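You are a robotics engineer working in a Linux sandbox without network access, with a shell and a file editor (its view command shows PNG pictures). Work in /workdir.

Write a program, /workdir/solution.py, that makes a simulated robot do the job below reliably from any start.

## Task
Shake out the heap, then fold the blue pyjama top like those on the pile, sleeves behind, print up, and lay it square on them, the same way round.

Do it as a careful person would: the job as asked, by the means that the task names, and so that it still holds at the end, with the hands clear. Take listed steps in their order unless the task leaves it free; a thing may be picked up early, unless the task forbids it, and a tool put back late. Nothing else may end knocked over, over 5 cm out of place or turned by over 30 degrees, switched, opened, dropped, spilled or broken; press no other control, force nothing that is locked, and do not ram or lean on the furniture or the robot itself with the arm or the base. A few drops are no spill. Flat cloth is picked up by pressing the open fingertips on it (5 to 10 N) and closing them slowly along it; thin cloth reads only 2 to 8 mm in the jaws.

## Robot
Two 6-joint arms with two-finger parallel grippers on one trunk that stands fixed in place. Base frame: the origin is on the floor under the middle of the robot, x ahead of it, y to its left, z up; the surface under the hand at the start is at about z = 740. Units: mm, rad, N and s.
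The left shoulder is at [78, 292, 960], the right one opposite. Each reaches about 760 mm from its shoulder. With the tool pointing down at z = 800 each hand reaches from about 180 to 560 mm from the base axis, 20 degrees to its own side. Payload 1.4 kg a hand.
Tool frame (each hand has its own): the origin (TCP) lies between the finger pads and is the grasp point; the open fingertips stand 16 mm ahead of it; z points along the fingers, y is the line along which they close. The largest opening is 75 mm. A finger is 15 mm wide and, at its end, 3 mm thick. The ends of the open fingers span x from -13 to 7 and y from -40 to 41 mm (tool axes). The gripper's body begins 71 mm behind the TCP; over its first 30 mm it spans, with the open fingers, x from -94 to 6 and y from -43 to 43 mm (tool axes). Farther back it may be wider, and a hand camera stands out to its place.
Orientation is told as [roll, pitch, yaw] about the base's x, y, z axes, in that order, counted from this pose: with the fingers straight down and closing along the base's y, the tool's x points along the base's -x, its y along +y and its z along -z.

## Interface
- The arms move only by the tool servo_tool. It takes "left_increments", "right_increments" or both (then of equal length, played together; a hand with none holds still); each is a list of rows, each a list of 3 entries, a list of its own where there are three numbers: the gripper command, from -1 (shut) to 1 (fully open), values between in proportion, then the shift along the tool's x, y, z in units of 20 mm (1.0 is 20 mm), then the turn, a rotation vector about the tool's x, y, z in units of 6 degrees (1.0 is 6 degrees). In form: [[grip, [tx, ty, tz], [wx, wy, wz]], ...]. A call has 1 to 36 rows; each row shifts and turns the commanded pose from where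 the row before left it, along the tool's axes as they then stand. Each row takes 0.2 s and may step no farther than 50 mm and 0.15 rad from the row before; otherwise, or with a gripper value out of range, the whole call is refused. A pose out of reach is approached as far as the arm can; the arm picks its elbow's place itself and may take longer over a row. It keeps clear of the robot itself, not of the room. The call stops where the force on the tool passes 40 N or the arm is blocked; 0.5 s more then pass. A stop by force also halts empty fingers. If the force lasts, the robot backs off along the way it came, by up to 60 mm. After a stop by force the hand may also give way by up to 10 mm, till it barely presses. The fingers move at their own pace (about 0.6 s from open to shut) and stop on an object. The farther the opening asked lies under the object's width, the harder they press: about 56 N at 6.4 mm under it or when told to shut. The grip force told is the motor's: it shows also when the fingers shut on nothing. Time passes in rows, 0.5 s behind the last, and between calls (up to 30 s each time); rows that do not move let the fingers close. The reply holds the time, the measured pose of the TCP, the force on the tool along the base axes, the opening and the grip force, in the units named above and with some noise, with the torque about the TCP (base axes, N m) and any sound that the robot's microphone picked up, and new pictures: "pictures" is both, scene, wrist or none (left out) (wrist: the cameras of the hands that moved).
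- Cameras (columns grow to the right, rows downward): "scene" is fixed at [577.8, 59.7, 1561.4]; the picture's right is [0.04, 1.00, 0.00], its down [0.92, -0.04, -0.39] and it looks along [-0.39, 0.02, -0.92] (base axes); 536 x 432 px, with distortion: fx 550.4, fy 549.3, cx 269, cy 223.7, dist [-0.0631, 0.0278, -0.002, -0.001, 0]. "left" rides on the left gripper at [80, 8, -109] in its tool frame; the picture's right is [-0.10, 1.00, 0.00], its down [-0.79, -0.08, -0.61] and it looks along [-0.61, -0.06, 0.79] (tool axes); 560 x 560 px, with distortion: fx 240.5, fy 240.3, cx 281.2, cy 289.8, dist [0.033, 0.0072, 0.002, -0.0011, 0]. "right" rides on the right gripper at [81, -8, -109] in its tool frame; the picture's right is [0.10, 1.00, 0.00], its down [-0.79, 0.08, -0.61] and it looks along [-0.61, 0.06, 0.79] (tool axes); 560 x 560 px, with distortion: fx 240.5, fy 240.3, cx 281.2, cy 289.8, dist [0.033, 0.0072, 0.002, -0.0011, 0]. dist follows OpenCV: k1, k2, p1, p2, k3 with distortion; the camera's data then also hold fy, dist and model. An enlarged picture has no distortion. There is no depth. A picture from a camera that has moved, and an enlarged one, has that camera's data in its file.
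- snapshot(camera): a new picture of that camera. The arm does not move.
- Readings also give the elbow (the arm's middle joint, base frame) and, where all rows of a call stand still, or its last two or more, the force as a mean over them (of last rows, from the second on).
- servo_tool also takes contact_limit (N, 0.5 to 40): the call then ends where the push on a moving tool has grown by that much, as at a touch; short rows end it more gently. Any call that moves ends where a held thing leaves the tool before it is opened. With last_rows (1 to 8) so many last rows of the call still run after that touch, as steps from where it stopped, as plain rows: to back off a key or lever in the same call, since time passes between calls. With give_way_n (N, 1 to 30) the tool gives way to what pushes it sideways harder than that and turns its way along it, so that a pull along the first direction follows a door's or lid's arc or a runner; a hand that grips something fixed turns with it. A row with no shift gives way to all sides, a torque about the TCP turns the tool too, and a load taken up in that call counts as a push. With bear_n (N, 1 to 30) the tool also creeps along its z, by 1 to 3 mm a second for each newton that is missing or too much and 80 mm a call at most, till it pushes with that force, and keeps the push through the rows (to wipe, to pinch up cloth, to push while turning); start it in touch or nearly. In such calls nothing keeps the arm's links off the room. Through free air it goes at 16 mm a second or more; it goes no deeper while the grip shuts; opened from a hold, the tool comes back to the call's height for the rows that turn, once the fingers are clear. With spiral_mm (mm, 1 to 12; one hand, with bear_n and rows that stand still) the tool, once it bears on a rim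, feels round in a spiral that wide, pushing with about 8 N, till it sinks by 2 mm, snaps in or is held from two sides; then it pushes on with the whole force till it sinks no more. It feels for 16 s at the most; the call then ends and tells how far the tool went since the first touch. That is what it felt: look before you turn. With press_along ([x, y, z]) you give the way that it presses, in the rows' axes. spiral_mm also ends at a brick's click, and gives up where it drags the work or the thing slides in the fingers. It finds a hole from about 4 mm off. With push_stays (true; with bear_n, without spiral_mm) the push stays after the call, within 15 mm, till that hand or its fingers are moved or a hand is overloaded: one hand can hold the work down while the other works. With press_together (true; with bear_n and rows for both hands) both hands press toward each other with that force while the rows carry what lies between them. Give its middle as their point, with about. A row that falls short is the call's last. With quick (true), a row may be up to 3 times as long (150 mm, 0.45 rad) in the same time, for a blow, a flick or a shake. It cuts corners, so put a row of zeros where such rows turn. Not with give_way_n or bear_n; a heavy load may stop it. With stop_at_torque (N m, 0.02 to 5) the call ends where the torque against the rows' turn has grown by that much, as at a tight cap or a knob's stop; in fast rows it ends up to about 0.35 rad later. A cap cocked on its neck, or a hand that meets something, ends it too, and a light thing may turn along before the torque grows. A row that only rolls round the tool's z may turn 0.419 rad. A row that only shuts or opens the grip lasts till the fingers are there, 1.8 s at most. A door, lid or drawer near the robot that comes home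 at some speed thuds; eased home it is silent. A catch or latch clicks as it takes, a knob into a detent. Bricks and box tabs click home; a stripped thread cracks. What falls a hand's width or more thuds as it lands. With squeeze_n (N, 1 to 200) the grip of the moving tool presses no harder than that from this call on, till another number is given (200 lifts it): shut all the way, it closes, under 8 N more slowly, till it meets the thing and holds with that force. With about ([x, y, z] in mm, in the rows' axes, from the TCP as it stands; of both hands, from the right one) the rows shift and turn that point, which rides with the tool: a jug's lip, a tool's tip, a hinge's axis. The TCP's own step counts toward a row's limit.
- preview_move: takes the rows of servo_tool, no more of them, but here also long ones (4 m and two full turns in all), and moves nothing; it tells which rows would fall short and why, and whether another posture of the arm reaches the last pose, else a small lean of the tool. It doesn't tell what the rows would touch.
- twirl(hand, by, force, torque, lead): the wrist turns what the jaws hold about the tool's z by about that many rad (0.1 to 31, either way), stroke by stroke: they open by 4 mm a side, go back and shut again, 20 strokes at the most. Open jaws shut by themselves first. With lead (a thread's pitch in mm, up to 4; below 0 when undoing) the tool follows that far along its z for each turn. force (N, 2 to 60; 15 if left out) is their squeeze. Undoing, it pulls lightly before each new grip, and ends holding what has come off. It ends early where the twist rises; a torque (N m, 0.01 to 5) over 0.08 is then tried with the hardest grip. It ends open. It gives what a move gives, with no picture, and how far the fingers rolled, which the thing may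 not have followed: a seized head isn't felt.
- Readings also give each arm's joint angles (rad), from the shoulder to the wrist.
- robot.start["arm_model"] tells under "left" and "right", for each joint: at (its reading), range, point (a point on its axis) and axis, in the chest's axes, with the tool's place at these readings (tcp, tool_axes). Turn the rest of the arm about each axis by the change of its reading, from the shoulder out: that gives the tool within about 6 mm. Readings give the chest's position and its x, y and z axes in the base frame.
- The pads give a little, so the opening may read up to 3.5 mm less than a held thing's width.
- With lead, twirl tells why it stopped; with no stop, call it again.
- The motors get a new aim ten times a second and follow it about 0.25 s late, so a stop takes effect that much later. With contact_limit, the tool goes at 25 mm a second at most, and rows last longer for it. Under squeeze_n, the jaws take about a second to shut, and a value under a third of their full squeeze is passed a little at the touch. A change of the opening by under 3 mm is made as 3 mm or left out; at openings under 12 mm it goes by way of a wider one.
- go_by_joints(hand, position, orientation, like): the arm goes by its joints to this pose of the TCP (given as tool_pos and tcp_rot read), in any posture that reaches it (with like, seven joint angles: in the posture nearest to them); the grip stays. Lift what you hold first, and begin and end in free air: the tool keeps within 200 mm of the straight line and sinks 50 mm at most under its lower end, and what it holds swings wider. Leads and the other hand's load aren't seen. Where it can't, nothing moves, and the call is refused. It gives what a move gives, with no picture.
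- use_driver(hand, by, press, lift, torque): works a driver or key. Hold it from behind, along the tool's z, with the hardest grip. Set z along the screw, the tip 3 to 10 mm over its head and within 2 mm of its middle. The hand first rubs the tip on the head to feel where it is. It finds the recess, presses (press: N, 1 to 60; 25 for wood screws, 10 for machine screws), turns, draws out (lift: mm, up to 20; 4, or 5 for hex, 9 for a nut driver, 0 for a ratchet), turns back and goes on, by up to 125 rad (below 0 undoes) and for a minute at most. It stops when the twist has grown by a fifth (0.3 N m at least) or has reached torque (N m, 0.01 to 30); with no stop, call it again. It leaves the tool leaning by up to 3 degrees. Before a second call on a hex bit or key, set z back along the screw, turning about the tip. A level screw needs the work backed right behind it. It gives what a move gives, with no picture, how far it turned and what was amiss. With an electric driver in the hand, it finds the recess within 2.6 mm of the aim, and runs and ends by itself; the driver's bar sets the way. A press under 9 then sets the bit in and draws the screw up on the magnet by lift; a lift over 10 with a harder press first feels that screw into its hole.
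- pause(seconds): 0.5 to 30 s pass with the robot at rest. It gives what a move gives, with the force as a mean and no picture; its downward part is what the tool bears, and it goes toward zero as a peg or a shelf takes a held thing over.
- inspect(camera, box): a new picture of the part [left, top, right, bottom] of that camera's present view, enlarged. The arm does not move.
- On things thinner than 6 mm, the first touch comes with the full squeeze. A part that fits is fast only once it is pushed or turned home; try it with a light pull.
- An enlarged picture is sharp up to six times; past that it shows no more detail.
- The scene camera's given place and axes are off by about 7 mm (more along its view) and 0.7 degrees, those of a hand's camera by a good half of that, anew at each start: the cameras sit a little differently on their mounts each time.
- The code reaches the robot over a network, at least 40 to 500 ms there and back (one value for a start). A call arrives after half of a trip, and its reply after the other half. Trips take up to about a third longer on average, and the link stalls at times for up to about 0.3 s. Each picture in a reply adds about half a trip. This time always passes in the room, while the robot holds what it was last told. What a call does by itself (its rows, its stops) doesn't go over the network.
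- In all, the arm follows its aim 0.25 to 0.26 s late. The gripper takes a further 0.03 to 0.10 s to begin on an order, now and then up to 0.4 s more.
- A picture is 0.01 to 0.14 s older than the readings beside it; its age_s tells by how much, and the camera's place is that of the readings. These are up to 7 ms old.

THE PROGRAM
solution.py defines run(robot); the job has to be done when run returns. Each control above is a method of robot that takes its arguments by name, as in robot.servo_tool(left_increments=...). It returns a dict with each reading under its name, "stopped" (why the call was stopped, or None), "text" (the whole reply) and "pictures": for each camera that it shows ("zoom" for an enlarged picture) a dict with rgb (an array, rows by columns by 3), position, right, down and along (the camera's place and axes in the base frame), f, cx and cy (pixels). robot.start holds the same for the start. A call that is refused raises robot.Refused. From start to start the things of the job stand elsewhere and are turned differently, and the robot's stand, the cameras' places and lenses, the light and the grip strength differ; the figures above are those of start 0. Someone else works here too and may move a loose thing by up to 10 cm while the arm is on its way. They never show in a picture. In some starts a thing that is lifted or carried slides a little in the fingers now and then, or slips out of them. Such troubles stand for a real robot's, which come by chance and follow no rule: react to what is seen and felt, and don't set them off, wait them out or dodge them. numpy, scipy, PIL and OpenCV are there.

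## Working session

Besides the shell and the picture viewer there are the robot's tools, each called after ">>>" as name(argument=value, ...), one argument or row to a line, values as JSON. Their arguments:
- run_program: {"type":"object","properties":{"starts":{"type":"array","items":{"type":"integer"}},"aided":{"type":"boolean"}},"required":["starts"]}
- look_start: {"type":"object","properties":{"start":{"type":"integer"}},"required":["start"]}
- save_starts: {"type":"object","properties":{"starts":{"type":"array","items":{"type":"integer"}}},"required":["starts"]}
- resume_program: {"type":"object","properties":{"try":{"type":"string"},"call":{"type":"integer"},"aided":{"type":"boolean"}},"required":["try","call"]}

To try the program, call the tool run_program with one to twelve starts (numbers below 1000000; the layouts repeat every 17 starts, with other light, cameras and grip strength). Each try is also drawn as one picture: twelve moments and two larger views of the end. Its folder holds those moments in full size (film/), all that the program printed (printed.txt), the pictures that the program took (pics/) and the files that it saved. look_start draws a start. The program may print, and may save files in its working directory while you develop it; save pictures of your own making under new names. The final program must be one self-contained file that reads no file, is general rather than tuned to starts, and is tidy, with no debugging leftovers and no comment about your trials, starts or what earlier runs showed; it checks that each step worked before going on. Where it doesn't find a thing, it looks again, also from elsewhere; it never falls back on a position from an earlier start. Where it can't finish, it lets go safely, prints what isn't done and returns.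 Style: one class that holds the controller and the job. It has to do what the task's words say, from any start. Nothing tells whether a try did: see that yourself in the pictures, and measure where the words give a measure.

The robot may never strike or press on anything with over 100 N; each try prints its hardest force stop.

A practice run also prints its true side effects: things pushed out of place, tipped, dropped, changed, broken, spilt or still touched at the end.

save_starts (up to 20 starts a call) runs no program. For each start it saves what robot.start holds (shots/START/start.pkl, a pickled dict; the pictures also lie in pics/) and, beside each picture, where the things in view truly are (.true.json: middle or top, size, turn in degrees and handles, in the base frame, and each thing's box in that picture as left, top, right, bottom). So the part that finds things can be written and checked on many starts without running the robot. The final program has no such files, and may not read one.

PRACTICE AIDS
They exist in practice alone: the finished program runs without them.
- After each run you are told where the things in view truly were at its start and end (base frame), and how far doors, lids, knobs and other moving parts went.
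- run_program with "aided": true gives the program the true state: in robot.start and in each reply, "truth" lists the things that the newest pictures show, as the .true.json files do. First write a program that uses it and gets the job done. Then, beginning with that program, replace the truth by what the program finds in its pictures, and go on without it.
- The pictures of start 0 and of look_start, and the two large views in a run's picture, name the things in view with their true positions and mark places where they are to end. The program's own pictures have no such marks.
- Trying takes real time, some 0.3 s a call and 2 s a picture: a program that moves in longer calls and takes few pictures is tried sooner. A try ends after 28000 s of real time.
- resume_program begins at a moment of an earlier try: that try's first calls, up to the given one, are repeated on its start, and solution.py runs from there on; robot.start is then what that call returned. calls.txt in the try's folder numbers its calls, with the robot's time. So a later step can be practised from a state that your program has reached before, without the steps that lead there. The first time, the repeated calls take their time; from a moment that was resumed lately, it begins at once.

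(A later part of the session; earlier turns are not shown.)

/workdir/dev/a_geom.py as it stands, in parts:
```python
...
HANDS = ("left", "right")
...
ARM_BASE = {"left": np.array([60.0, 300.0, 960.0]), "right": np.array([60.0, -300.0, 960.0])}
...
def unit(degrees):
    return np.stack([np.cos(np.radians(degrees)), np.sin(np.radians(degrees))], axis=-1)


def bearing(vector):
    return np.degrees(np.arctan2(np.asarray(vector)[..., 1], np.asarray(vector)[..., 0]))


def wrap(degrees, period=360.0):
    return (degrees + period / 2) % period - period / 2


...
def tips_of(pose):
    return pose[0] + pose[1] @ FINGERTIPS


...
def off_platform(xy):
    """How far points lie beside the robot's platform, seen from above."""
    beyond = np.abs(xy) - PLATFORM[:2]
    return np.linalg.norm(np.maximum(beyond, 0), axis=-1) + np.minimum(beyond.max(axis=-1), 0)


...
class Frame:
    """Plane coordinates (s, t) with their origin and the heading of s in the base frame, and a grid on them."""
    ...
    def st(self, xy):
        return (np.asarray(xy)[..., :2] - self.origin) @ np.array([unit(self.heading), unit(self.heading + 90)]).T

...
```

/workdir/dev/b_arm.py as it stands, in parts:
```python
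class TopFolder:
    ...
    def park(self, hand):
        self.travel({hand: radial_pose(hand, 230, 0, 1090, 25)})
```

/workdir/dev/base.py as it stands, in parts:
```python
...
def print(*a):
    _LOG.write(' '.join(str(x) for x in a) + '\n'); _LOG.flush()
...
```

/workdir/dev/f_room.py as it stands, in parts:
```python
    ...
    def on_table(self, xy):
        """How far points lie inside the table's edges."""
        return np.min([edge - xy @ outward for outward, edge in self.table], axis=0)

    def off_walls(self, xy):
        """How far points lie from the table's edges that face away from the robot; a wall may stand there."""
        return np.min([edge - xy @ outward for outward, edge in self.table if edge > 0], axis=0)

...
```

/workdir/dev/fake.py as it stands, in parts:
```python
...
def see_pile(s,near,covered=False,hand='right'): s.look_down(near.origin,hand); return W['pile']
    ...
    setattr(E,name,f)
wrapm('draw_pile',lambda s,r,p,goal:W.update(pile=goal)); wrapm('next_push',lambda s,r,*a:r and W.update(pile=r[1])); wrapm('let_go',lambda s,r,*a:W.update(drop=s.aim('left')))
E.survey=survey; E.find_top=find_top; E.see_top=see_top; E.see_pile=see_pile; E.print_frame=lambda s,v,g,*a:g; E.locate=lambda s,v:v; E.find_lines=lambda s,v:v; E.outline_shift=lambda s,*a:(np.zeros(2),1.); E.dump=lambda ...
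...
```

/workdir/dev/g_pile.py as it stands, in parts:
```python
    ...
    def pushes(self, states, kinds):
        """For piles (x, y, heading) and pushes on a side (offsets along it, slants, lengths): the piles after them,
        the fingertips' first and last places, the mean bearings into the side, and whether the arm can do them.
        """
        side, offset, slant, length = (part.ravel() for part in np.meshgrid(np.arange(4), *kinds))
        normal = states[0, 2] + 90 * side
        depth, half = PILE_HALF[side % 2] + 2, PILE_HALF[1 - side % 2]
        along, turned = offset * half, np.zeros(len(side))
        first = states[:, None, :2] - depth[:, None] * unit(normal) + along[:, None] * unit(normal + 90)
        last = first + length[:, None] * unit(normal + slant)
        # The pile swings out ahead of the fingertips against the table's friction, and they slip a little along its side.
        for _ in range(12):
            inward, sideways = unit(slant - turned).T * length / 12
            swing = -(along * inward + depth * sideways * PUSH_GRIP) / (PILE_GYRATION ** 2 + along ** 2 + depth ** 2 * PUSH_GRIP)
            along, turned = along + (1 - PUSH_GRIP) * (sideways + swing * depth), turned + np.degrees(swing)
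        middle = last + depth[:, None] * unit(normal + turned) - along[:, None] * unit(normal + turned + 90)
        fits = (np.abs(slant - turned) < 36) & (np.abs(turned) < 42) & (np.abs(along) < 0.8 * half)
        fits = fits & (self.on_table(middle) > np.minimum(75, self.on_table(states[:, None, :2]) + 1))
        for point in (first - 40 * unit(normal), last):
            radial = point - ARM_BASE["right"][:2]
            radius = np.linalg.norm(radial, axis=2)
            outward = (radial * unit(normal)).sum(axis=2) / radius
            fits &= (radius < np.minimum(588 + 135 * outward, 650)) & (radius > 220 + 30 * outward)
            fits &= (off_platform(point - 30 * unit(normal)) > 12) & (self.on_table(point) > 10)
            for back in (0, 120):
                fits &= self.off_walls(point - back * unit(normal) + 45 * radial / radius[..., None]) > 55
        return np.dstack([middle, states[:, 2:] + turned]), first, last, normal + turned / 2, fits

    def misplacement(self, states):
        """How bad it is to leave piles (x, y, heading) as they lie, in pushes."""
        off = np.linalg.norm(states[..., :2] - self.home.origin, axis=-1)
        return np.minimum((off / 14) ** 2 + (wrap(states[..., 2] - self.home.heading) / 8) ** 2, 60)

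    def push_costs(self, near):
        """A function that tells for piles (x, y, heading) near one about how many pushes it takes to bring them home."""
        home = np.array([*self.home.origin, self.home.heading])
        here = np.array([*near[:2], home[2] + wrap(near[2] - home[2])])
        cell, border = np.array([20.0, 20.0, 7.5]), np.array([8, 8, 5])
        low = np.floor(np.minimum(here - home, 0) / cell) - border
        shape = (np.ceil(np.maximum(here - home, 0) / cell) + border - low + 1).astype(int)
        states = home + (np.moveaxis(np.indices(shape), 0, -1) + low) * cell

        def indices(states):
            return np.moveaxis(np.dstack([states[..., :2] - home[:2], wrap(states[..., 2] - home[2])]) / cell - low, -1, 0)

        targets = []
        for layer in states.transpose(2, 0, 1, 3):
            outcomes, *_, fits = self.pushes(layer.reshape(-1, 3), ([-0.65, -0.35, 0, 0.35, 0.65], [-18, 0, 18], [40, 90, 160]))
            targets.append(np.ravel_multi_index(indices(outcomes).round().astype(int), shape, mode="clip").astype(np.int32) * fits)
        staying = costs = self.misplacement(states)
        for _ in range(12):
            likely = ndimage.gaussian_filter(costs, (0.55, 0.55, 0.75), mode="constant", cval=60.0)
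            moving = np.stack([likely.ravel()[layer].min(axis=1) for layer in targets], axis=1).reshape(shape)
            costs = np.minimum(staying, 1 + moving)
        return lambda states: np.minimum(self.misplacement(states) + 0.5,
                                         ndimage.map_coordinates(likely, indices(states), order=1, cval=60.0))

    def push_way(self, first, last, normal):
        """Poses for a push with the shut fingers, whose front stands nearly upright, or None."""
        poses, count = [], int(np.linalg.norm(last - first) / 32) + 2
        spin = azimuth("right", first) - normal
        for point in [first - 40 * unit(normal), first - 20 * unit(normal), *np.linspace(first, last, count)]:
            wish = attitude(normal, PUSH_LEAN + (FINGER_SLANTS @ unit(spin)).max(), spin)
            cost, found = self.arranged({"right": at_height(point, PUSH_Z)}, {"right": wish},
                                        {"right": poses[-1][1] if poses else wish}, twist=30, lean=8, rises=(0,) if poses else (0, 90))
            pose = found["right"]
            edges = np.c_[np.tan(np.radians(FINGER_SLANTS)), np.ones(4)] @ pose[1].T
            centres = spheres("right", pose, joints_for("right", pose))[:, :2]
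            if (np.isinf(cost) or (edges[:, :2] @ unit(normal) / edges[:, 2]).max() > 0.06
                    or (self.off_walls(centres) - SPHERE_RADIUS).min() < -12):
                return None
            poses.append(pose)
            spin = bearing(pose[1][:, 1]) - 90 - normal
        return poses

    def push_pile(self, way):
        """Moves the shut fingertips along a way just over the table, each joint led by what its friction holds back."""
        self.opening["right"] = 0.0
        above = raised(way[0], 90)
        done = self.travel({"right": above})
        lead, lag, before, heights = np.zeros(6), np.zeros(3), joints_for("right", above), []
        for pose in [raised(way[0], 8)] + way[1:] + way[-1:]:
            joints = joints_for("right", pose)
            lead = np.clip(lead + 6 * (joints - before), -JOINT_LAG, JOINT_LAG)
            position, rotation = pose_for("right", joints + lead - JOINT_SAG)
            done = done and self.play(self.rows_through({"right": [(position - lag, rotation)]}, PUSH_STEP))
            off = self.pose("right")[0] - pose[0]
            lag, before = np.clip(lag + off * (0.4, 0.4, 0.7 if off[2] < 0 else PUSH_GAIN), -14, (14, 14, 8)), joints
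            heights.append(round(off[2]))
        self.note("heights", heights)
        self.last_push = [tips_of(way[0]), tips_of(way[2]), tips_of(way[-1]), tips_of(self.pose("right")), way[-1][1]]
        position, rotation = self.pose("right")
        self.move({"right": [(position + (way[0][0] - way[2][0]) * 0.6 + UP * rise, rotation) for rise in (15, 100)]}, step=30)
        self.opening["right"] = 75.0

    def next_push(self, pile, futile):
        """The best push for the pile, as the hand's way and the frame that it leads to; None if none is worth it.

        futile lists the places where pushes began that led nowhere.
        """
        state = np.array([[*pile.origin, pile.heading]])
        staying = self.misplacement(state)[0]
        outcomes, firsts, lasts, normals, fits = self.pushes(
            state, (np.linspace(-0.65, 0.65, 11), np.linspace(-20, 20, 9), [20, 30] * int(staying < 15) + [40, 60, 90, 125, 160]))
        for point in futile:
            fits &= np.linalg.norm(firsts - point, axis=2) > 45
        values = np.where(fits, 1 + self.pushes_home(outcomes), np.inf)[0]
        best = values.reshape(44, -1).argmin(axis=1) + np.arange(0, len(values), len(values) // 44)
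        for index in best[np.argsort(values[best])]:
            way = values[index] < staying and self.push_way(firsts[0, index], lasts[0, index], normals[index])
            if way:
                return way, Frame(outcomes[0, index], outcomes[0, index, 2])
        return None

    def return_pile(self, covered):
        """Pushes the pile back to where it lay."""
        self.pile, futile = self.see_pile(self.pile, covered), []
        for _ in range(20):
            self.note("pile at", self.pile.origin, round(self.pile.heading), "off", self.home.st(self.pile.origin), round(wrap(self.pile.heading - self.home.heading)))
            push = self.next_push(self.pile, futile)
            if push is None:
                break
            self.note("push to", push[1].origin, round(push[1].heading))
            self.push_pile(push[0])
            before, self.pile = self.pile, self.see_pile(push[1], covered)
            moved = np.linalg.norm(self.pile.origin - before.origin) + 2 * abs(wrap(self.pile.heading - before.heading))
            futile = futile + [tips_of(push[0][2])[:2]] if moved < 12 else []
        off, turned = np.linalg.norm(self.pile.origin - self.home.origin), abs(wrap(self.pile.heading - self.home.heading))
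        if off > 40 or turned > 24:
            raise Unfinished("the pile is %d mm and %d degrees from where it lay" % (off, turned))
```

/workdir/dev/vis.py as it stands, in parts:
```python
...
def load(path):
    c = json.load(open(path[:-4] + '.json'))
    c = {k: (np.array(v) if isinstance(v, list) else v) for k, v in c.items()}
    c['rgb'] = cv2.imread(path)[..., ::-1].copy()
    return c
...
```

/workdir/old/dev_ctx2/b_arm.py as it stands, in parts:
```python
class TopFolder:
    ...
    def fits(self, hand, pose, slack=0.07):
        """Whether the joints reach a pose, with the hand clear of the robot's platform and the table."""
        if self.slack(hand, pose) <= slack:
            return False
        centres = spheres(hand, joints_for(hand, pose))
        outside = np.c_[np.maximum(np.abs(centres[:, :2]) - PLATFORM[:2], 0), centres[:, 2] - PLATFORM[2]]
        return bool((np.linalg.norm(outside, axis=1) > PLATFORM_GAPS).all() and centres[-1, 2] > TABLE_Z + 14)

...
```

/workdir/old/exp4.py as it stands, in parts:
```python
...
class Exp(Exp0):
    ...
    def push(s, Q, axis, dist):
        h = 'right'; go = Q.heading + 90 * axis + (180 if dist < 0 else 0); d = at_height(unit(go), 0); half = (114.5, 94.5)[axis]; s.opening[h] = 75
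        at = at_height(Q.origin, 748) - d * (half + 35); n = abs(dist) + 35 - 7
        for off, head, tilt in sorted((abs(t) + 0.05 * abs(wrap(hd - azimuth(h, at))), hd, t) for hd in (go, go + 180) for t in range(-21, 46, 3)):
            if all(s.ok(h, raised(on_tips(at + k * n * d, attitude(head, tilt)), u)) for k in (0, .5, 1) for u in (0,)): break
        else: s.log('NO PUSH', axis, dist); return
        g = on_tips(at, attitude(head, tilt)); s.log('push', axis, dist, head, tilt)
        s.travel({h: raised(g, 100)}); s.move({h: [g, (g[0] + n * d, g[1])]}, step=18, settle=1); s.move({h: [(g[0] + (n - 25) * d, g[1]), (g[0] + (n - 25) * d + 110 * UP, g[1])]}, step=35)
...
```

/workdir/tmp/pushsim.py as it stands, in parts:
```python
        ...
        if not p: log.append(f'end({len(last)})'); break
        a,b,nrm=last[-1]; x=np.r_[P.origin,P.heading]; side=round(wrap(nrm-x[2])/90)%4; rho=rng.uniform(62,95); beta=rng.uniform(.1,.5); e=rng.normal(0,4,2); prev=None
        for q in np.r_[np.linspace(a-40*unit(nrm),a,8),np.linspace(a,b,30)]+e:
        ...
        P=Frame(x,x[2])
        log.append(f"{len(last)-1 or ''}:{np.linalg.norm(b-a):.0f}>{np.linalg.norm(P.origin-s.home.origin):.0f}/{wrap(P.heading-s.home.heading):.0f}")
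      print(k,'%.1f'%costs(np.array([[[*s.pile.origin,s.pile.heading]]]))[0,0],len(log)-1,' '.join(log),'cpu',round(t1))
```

View /workdir/tmp/a.png

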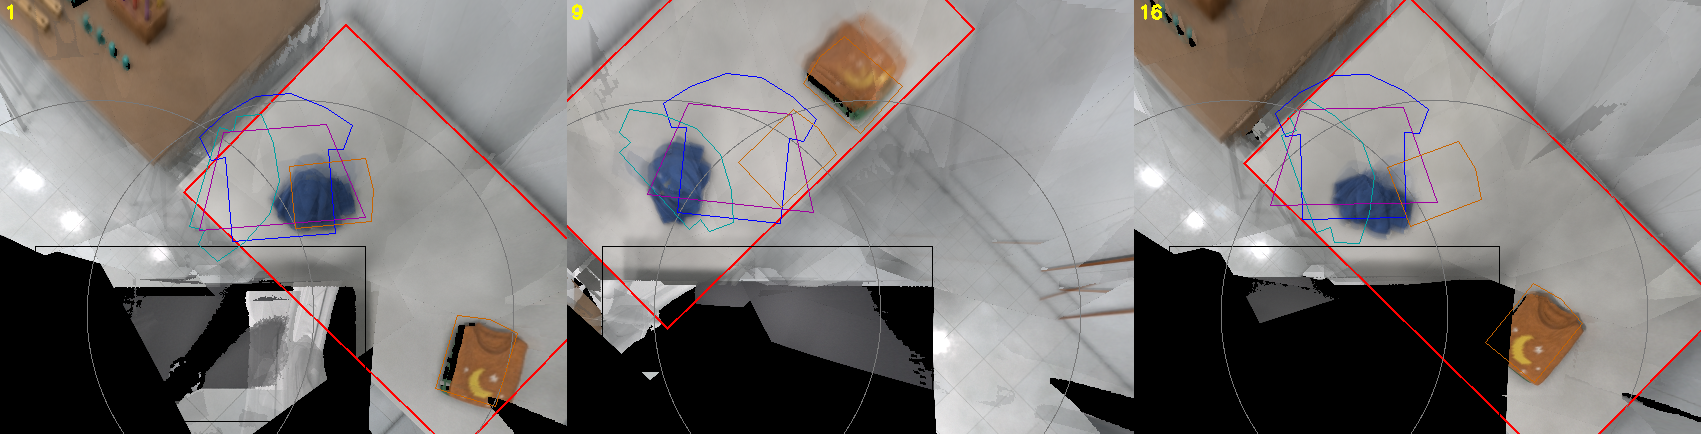

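```bash
cd /workdir && export OMP_NUM_THREADS=1 && python3 - <<'E'
p='dev/g_pile.py'; s=open(p).read()
a=s.index("        for point in (first - 40 * unit(normal), last):"); b=s.index("    def misplacement")
s=s[:a]+'''        fits = {hand: fits.copy() for hand in HANDS}
        for hand, point in itertools.product(HANDS, (first - 40 * unit(normal), last)):
            radial = point - ARM_BASE[hand][:2]
            radius = np.linalg.norm(radial, axis=2)
            outward = (radial * unit(normal)).sum(axis=2) / radius
            fits[hand] &= (radius < np.minimum(588 + 135 * outward, 650)) & (radius > 220 + 30 * outward)
            fits[hand] &= (off_platform(point - 30 * unit(normal)) > 12) & (self.on_table(point) > 10)
            for back in (0, 120):
                fits[hand] &= self.off_walls(point - back * unit(normal) + 45 * radial / radius[..., None]) > 55
        return np.dstack([middle, states[:, 2:] + turned]), first, last, normal + turned / 2, fits

'''+s[b:]
s=s.replace("and whether the arm can do them.","and whether each hand can do them.")
s=s.replace('''            targets.append(np.ravel_multi_index(indices(outcomes).round().astype(int), shape, mode="clip").astype(np.int32) * fits)''',
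'''            cells = np.ravel_multi_index(indices(outcomes).round().astype(int), shape, mode="clip").astype(np.int32)
            targets.append(cells * (fits["left"] | fits["right"]))''')
a=s.index("    def push_way"); b=s.index("    def next_push")
t=s[a:b].replace('def push_way(self, first','def push_way(self, hand, first').replace('def push_pile(self, way)','def push_pile(self, hand, way)').replace('"right"','hand')
t=t.replace('''        self.opening[hand] = 0.0
''','''        if hand == "left":
            self.park("right")
        self.opening[hand] = 0.0
''').replace('''        self.opening[hand] = 75.0
''','''        self.opening[hand] = 75.0
        if hand == "left":
            self.park("left")
''')
s=s[:a]+t+s[b:]
a=s.index("        for point in futile:"); b=s.index("    def return_pile")
s=s[:a]+'''        fresh = np.all([np.linalg.norm(firsts[0] - point, axis=1) > 45 for point in futile], axis=0)
        values = 1 + self.pushes_home(outcomes)[0]
        choices = []
        for hand, dislike in zip(HANDS, (0.4, 0)):
            own = np.where(fits[hand][0] & fresh, values + dislike, np.inf)
            best = own.reshape(44, -1).argmin(axis=1) + np.arange(0, len(own), len(own) // 44)
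            choices += [(own[index], hand, index) for index in best if own[index] < staying]
        for _, hand, index in sorted(choices):
            if way := self.push_way(hand, firsts[0, index], lasts[0, index], normals[index]):
                return hand, way, Frame(outcomes[0, index], outcomes[0, index, 2])
        return None

'''+s[b:]
s=s.replace("as the hand's way and the frame","as a hand, its way and the frame")
s=s.replace('''            self.note("push to", push[1].origin, round(push[1].heading))
            self.push_pile(push[0])
            before, self.pile = self.pile, self.see_pile(push[1], covered)
''','''            hand, way, expected = push
            self.note("push to", hand, expected.origin, round(expected.heading))
            self.push_pile(hand, way)
            before, self.pile = self.pile, self.see_pile(expected, covered)
''').replace("tips_of(push[0][2])","tips_of(way[2])")
open(p,'w').write(s)
s=open('tmp/pushsim.py').read()
s=s.replace("a,b,nrm=last[-1]","hd,a,b,nrm=last[-1]").replace("f\"{len(last)-1 or ''}:","f\"{'L'*(hd=='left')}{len(last)-1 or ''}:")
open('tmp/pushsim.py','w').write(s)
s=open('dev/fake.py').read().replace("r and W.update(pile=r[1])","r and W.update(pile=r[2])"); open('dev/fake.py','w').write(s)
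E
(python3 tmp/pushsim.py '[0,1,2,7]' 0 > tmp/p1.txt 2>&1 & python3 tmp/pushsim.py '[8,9,16]' 0 > tmp/p2.txt 2>&1; wait); cat tmp/p1.txt tmp/p2.txt
for k in 0 1 2 3 4 5 7 8 10 12 13 16; do echo "== $k"; grep -hE "^(hem |FLAT|HALF|RESULT|left off|line w|mid w|missed|SCORE|TRUE)" runs/028_start$k/log.txt | cut -c1-170; done
```

```text
0 pile [ 465. -210.] -60 half [530. 126.] -55
0 6.9 4 :125>372/-20 L:160>254/21 :160>103/14 :125>21/-1 end(0) cpu 4
0 6.9 5 :125>383/-25 L:160>237/-3 :160>81/-8 :90>19/5 :20>17/4 end(0) cpu 4
0 6.9 4 :90>367/-29 L:160>235/-5 :160>78/15 :90>5/-2 end(0) cpu 4
1 pile [ 420. -390.] -84 half [ 440. -114.] -107
1 9.7 8 4:125>598/-52 1:60>601/-36 1:90>524/-23 2:160>378/-45 1:160>242/-67 :125>140/-49 :160>20/-4 :20>6/-1 end(0) cpu 9
1 9.7 7 :125>703/-52 2:160>618/-47 :160>465/-33 :160>312/-33 :125>196/-44 :160>63/-4 :60>9/-2 end(0) cpu 9
1 9.7 8 4:40>707/-58 2:90>743/-52 L:125>665/-55 :90>584/-43 :160>431/-22 :160>262/-23 :160>115/-21 :125>7/-4 end(0) cpu 9
2 pile [ 435. -270.] -82 half [500.  51.] -61
2 9.2 5 :160>382/-13 :60>374/0 :160>226/26 :160>82/1 :90>11/-5 end(0) cpu 6
2 9.2 6 :125>572/-10 L2:160>436/-17 :160>321/-10 :160>185/18 :160>44/1 :40>6/-3 end(0) cpu 6
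2 9.2 5 :90>541/-15 :160>411/-13 :160>312/-4 :160>164/2 :160>10/-5 end(0) cpu 6
7 pile [ 465. -180.] -57 half [545. 156.] -53
7 13.0 8 2:125>609/-28 L:160>462/-15 :160>314/-8 :125>235/1 :90>176/2 :40>188/13 :90>112/22 :125>21/3 end(0) cpu 6
7 13.0 6 2:90>607/-43 L:160>512/8 :160>369/-12 :160>300/20 :160>143/18 :160>19/13 end(0) cpu 6
7 13.0 7 4:125>632/-37 L:160>479/-19 :160>379/22 :160>295/21 :160>132/20 :125>20/8 :30>17/1 end(0) cpu 6
8 pile [ 465. -210.] -60 half [530. 126.] -55
8 7.1 5 1:90>405/-59 L:160>290/-12 :160>158/-34 :160>24/-10 :30>12/-3 end(0) cpu 4
8 7.1 4 :90>412/-56 L:160>278/-22 :160>134/-27 :160>4/1 end(0) cpu 4
8 7.1 4 1:90>423/-58 L:160>295/-35 :160>134/-25 :160>19/7 end(0) cpu 4
9 pile [525. -60.] -46 half [500. 261.] -48
9 9.8 3 :125>214/-60 L:125>142/-23 :160>1/-4 end(0) cpu 4
9 9.8 6 :125>179/-83 :40>163/-73 :90>210/-52 L:60>171/-40 L:60>137/-24 :160>12/3 end(0) cpu 4
9 9.8 3 :125>215/-63 L:125>154/-28 :160>7/1 end(0) cpu 4
16 pile [ 450. -300.] -69 half [485.   6.] -70
16 10.6 9 :90>588/4 :90>635/25 L:60>584/23 3:160>495/26 2:160>392/-19 3:90>321/-28 :160>175/-33 :160>69/3 1:60>12/-5 end(0) cpu 7
16 10.6 7 3:160>636/-21 1:40>637/-15 L:160>497/1 :160>349/7 :160>209/-4 :160>88/5 :90>7/1 end(0) cpu 7
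16 10.6 7 1:160>610/-18 1:40>615/-8 L:160>458/2 :160>335/20 :160>200/-4 :160>63/1 :60>8/3 end(0) cpu 7
== 0
hem [[593.9968961625282, 146.89898419864562], [613.9968961625282, -145.10101580135438]] 292.6841300788275
hem width 271 261
TRUE neck [18.  7.] own [[321, -127], [350, 141], [89, 216], [130, -189]] top 783.0
FLAT -175 s 22.0 381.0 sides [-150.1  155.8]
mid width 266 290 286
left offset [ 1.9 16.9]
TRUE neck [12. -2.] own [[47, -189], [20, 80], [125, 155], [107, -200]] top 777.0
HALF L 216 skew -7.9 packet [   5. -198.] [222. 198.]
line width {'right': 46.0, 'left': 189.37339771271215} 168 161
RESULT [-120. -102.] [104. 100.] area 36928
SCORE corners [[87, -92], [79, 96], [-128, 66], [-114, -81]] neck [88. -0.] top 827.0 own [[71, -14], [71, -75], [-39, 10], [16, -41]]
== 1
hem [[612.6625216303314, 126.58528404038847], [607.9810597725262, -158.78830253495298]] 285.4119829299393
hem width 264 259
TRUE neck [26. 15.] own [[376, -136], [386, 147], [123, 248], [137, -216]] top 771.0
FLAT -161 s 18.0 408.0 sides [-148.7  163.3]
mid width 272 291 288
left offset [-14.3  19.8]
TRUE neck [-12. 142.] own [[-67, -1], [36, 264], [117, 231], [-1, -67]] top 778.0
HALF L 130 skew 18.5 packet [ -63. -126.] [171. 238.]
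line width {'right': 46.0, 'left': 143.90279436018994} 114 111
RESULT [-136. -100.] [102. 112.] area 36900
SCORE corners [[106, -69], [13, 119], [-144, 54], [-112, -95]] neck [  74. -101.] top 843.0 own [[-45, 31], [-92, 34], [-62, 18], [7, 105]]
== 2
hem [[608.3326962433306, 151.15241968599895], [595.2747363231251, -147.23238167412782]] 298.67038688159226
hem width 260 248
TRUE neck [16.  4.] own [[356, -150], [353, 140], [89, 212], [99, -228]] top 775.0
FLAT 178 s 10.0 397.0 sides [-148.5  151.5]
mid width 260 278 273
left offset [-3.8 -7.1]
TRUE neck [15. -5.] own [[26, -164], [45, 85], [95, 132], [111, -189]] top 773.0
HALF L 213 skew -2.7 packet [ -12. -211.] [220. 182.]
line width {'right': 46.0, 'left': 190.29449256401418} 161 161
RESULT [-124. -102.] [110.  86.] area 38424
SCORE corners [[95, -83], [96, 84], [-126, 68], [-96, -95]] neck [87.  5.] top 818.0 own [[76, -17], [61, -61], [-11, 11], [-15, -44]]
== 3
hem [[610.468136595859, 139.19817155149238], [610.468136595859, -156.80182844850762]] 296.0
hem width 280 275
TRUE neck [22. -2.] own [[403, -157], [365, 155], [105, 209], [115, -234]] top 773.0
FLAT 173 s 9.0 402.0 sides [-153.4  156.8]
mid width 270 299 295
left offset [-18.9  -2.4]
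TRUE neck [14. -2.] own [[22, -161], [26, 145], [111, 195], [121, -228]] top 770.0
HALF L 210 skew -2.3 packet [   5. -240.] [212. 207.]
line width {'right': 46.0, 'left': 189.12237627088837} 174 173
RESULT [-110. -100.] [110.  86.] area 37736
SCORE corners [[104, -100], [109, 82], [-112, 72], [-98, -101]] neck [93. -1.] top 822.0 own [[100, 6], [79, -56], [0, 9], [8, -53]]
== 4
hem [[606.4710676446618, 155.8772072806303], [614.4710676446618, -136.1227927193697]] 292.1095684841563
hem width 265 254
TRUE neck [30.  6.] own [[363, -145], [357, 131], [110, 189], [128, -202]] top 775.0
FLAT 178 s 9.0 386.0 sides [-149.1  149.9]
mid width 259 280 276
left offset [-7.1 -1.8]
TRUE neck [23.  3.] own [[96, -149], [9, 116], [86, 176], [141, -183]] top 784.0
HALF L 206 skew -2.7 packet [   3. -214.] [209. 175.]
line width {'right': 46.0, 'left': 184.58590196590754} 163 162
RESULT [-112. -110.] [108.  88.] area 38768
SCORE corners [[105, -101], [107, 73], [-117, 74], [-96, -92]] neck [93.  2.] top 831.0 own [[78, -23], [94, -100], [24, -74], [-4, -49]]
== 5
hem [[619.4652185867474, 138.60049491339018], [583.4652185867474, -159.39950508660982]] 300.1666203960727
hem width 265 255
TRUE neck [20. 10.] own [[362, -138], [363, 145], [112, 176], [90, -199]] top 772.0
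FLAT 178 s 8.0 402.0 sides [-154.7  155.2]
mid width 270 289 286
left offset [ -9.9 -14.9]
TRUE neck [11.  0.] own [[21, -178], [22, 84], [76, 197], [94, -234]] top 770.0
HALF L 208 skew -2.9 packet [  -3. -231.] [211. 214.]
line width {'right': 46.0, 'left': 188.59357671288208} 168 165
RESULT [-116. -108.] [100.  82.] area 36228
SCORE corners [[89, -86], [91, 87], [-117, 61], [-107, -100]] neck [80.  9.] top 834.0 own [[74, -21], [70, -66], [-18, 10], [-17, -43]]
== 7
hem [[607.7017247848302, 144.11658986778318], [602.408824730998, -144.08470299715205]] 288.24989158714357
hem width 265 260
TRUE neck [33.  4.] own [[399, -145], [378, 147], [95, 188], [98, -152]] top 782.0
FLAT 177 s 11.0 405.0 sides [-154.5  148.4]
mid width 263 280 278
left offset [-6.9 -3.5]
TRUE neck [17. -5.] own [[36, -169], [8, 114], [96, 131], [110, -239]] top 772.0
HALF L 212 skew -6.5 packet [  -4. -239.] [219. 172.]
line width {'right': 46.0, 'left': 191.55954881696226} 166 164
RESULT [-116. -106.] [108.  86.] area 38228
SCORE corners [[96, -94], [104, 75], [-121, 54], [-110, -88]] neck [90.  8.] top 825.0 own [[76, -38], [77, -97], [4, 0], [-14, -35]]
== 8
hem [[623.7539197448843, 139.6167951102844], [615.7539197448843, -150.3832048897156]] 290.1103238424996
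hem width 268 265
TRUE neck [ 9. -4.] own [[380, -149], [360, 147], [91, 216], [107, -202]] top 774.0
FLAT -180 s 11.0 398.0 sides [-154.6  154.1]
mid width 269 284 282
left offset [-5.2 -5.1]
TRUE neck [12. -9.] own [[40, -164], [13, 115], [125, 178], [118, -207]] top 773.0
HALF L 218 skew -1.9 packet [   9. -216.] [219. 199.]
line width {'right': 46.0, 'left': 197.95733015699807} 179 177
RESULT [-112.  -96.] [104.  88.] area 35928
SCORE corners [[93, -96], [100, 76], [-119, 65], [-116, -78]] neck [87.  1.] top 831.0 own [[80, -18], [93, -69], [4, 29], [-12, -31]]
== 10
hem [[614.9502226879749, 161.37437778359973], [624.9502226879749, -128.62562221640027]] 290.17236257093816
hem width 255 248
TRUE neck [39. 16.] own [[364, -113], [344, 158], [89, 155], [129, -170]] top 778.0
FLAT 180 s 19.0 394.0 sides [-126.8  164.6]
mid width 251 266 263
left offset [-3.7  3.9]
TRUE neck [13. 27.] own [[38, -146], [19, 86], [107, 248], [104, -114]] top 776.0
HALF L 215 skew -3.1 packet [ -10. -170.] [218. 240.]
line width {'right': 46.0, 'left': 191.53706758998007} 165 159
RESULT [-126. -104.] [108.  92.] area 40668
SCORE corners [[105, -92], [96, 91], [-113, 75], [-114, -94]] neck [ 91. -15.] top 822.0 own [[85, 35], [89, -77], [-17, -1], [10, -27]]
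== 12
missed ['right']
hem [[548.1836031691354, 152.6682741991044], [572.1836031691354, -141.3317258008956]] 294.9779652787645
hem width 272 270
TRUE neck [16.  7.] own [[433, -150], [434, 153], [92, 222], [119, -219]] top 765.0
FLAT 178 s 9.0 446.0 sides [-155.5  159.6]
mid width 275 296 290
left offset [ -8.4 -12.5]
TRUE neck [14. -5.] own [[7, -80], [43, 139], [110, 187], [124, -138]] top 775.0
HALF L 210 skew 2.1 packet [ -17. -178.] [213. 194.]
line width {'right': 46.0, 'left': 189.7639106803715} 170 164
RESULT [-116. -104.] [110.  84.] area 37784
SCORE corners [[110, -91], [105, 71], [-120, 75], [-108, -93]] neck [81. 16.] top 825.0 own [[85, 11], [71, -75], [19, -21], [-29, -42]]
== 13
hem [[594.6292613636364, 145.34232954545456], [590.6292613636364, -146.65767045454544]] 292.0273959751037
hem width 277 273
TRUE neck [41. -8.] own [[387, -139], [380, 148], [106, 209], [107, -181]] top 776.0
FLAT 179 s 20.0 396.0 sides [-149.6  147.3]
mid width 257 279 273
left offset [-0.8 10.7]
TRUE neck [23.  2.] own [[40, -166], [16, 110], [136, 160], [138, -207]] top 781.0
HALF L 215 skew -4.6 packet [   1. -225.] [218. 191.]
line width {'right': 46.0, 'left': 193.03662764587136} 171 172
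RESULT [-124.  -98.] [98. 84.] area 36056
SCORE corners [[89, -99], [96, 68], [-115, 66], [-111, -90]] neck [83.  6.] top 825.0 own [[79, -31], [80, -88], [-37, 13], [-13, -46]]
== 16
hem [[606.8097715026295, 153.01247433701005], [624.7086710852216, -141.4219485719499]] 294.9779652787645
hem width 273 264
TRUE neck [22.  7.] own [[359, -132], [371, 133], [123, 228], [83, -164]] top 772.0
FLAT -180 s 10.0 402.0 sides [-148.9  157.1]
mid width 266 300 295
left offset [-20.6  10.2]
TRUE neck [15. 13.] own [[24, -63], [55, 98], [104, 155], [124, -105]] top 774.0
HALF L 212 skew -2.5 packet [  -4. -159.] [216. 182.]
line width {'right': 46.0, 'left': 193.00126663010724} 169 161
RESULT [-106. -114.] [112.  92.] area 40232
SCORE corners [[106, -90], [106, 68], [-107, 80], [-96, -99]] neck [90. -9.] top 823.0 own [[93, -15], [56, -66], [-23, -23], [4, -49]]
```

```bash
cd /workdir && export OMP_NUM_THREADS=1 && python3 - <<'E'
exec(open('/workdir/dev/off.py').read())
import json
LY=pickle.load(open('tmp/layouts.pkl','rb'))
for k in range(17):
    L=LY[k]; c=L['heap']; hull=cv2.convexHull(c.astype(np.float32))[:,0]; ap=np.linalg.norm(hull[:,None]-hull,axis=2); e=hull[list(np.unravel_index(ap.argmax(),ap.shape))]; e=e[np.argsort(-e[:,1])]
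    yaw=wrap(bearing(L['table'][0][0]),90)
    T=Frame((0,0),yaw)
    print(k,'room %.0f'%yaw,'axis-90 rel table %.0f'%wrap(bearing(e[0]-e[1])-90-yaw),'len %.0f'%ap.max(),'heap',c.mean(0).round(),'reach L %.0f R %.0f'%(np.linalg.norm(e[0]-ARM_BASE['left'][:2]),np.linalg.norm(e[1]-ARM_BASE['right'][:2])),'pile rel heap',(T.st(np.array(L['home'][:2]))-T.st(c.mean(0))).round(),'%.0f'%wrap(L['home'][2]-yaw),[int(t[1]) for t in L['table']],'heap in table',T.st(c.mean(0)).round())
E
```

```text
0 room 0 axis-90 rel table 35 len 219 heap [472.  98.] reach L 357 R 548 pile rel heap [  43. -617.] -4 [906, 400, -236, 896] heap in table [473.  94.]
1 room -44 axis-90 rel table 48 len 216 heap [ 398. -336.] reach L 625 R 378 pile rel heap [  -3. -689.] 27 [330, -271, 803, 969] heap in table [520.  35.]
2 room -45 axis-90 rel table 31 len 232 heap [428.   4.] reach L 440 R 396 pile rel heap [ 149. -690.] -27 [825, 594, -116, 712] heap in table [302. 304.]
3 room -0 axis-90 rel table 56 len 224 heap [365. 140.] reach L 233 R 538 pile rel heap [  15. -651.] -31 [869, 410, -243, 904] heap in table [364. 143.]
4 room -0 axis-90 rel table 35 len 224 heap [496.  43.] reach L 402 R 549 pile rel heap [ -68. -644.] -26 [928, 296, -238, 990] heap in table [495.  47.]
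5 room 0 axis-90 rel table 29 len 229 heap [439.  76.] reach L 342 R 508 pile rel heap [ -98. -760.] -10 [859, 357, -222, 952] heap in table [439.  76.]
6 room -0 axis-90 rel table 26 len 232 heap [538. 167.] reach L 420 R 636 pile rel heap [ -95. -627.] 4 [972, 442, -273, 840] heap in table [537. 169.]
7 room -44 axis-90 rel table 13 len 232 heap [496.  72.] reach L 508 R 463 pile rel heap [ 137. -776.] 31 [822, 697, -117, 593] heap in table [304. 399.]
8 room -0 axis-90 rel table 61 len 229 heap [491.  25.] reach L 399 R 613 pile rel heap [   5. -599.] 26 [914, 340, -215, 950] heap in table [491.  29.]
9 room 44 axis-90 rel table -132 len 232 heap [453. 264.] reach L 508 R 630 pile rel heap [-154. -576.] 5 [919, 204, -220, 1082] heap in table [ 509. -128.]
10 room 1 axis-90 rel table 32 len 236 heap [456.  95.] reach L 342 R 535 pile rel heap [  81. -751.] 17 [981, 345, -283, 927] heap in table [456.  91.]
11 room -0 axis-90 rel table 25 len 227 heap [463.  45.] reach L 382 R 505 pile rel heap [  -4. -655.] 27 [865, 343, -248, 949] heap in table [463.  47.]
12 room -0 axis-90 rel table 65 len 228 heap [553. 102.] reach L 417 R 692 pile rel heap [ -53. -674.] -16 [959, 397, -273, 901] heap in table [553. 105.]
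13 room 0 axis-90 rel table 26 len 233 heap [475.  89.] reach L 369 R 533 pile rel heap [  23. -702.] 22 [976, 343, -280, 942] heap in table [476.  87.]
14 room -1 axis-90 rel table 36 len 237 heap [373.  92.] reach L 263 R 467 pile rel heap [ 125. -765.] -23 [870, 358, -224, 944] heap in table [371. 101.]
15 room -0 axis-90 rel table 10 len 221 heap [405. 143.] reach L 329 R 492 pile rel heap [   6. -796.] -13 [816, 395, -248, 902] heap in table [404. 145.]
16 room -44 axis-90 rel table 16 len 237 heap [ 389. -112.] reach L 490 R 282 pile rel heap [  65. -617.] 5 [877, 550, -174, 777] heap in table [356. 192.]
```

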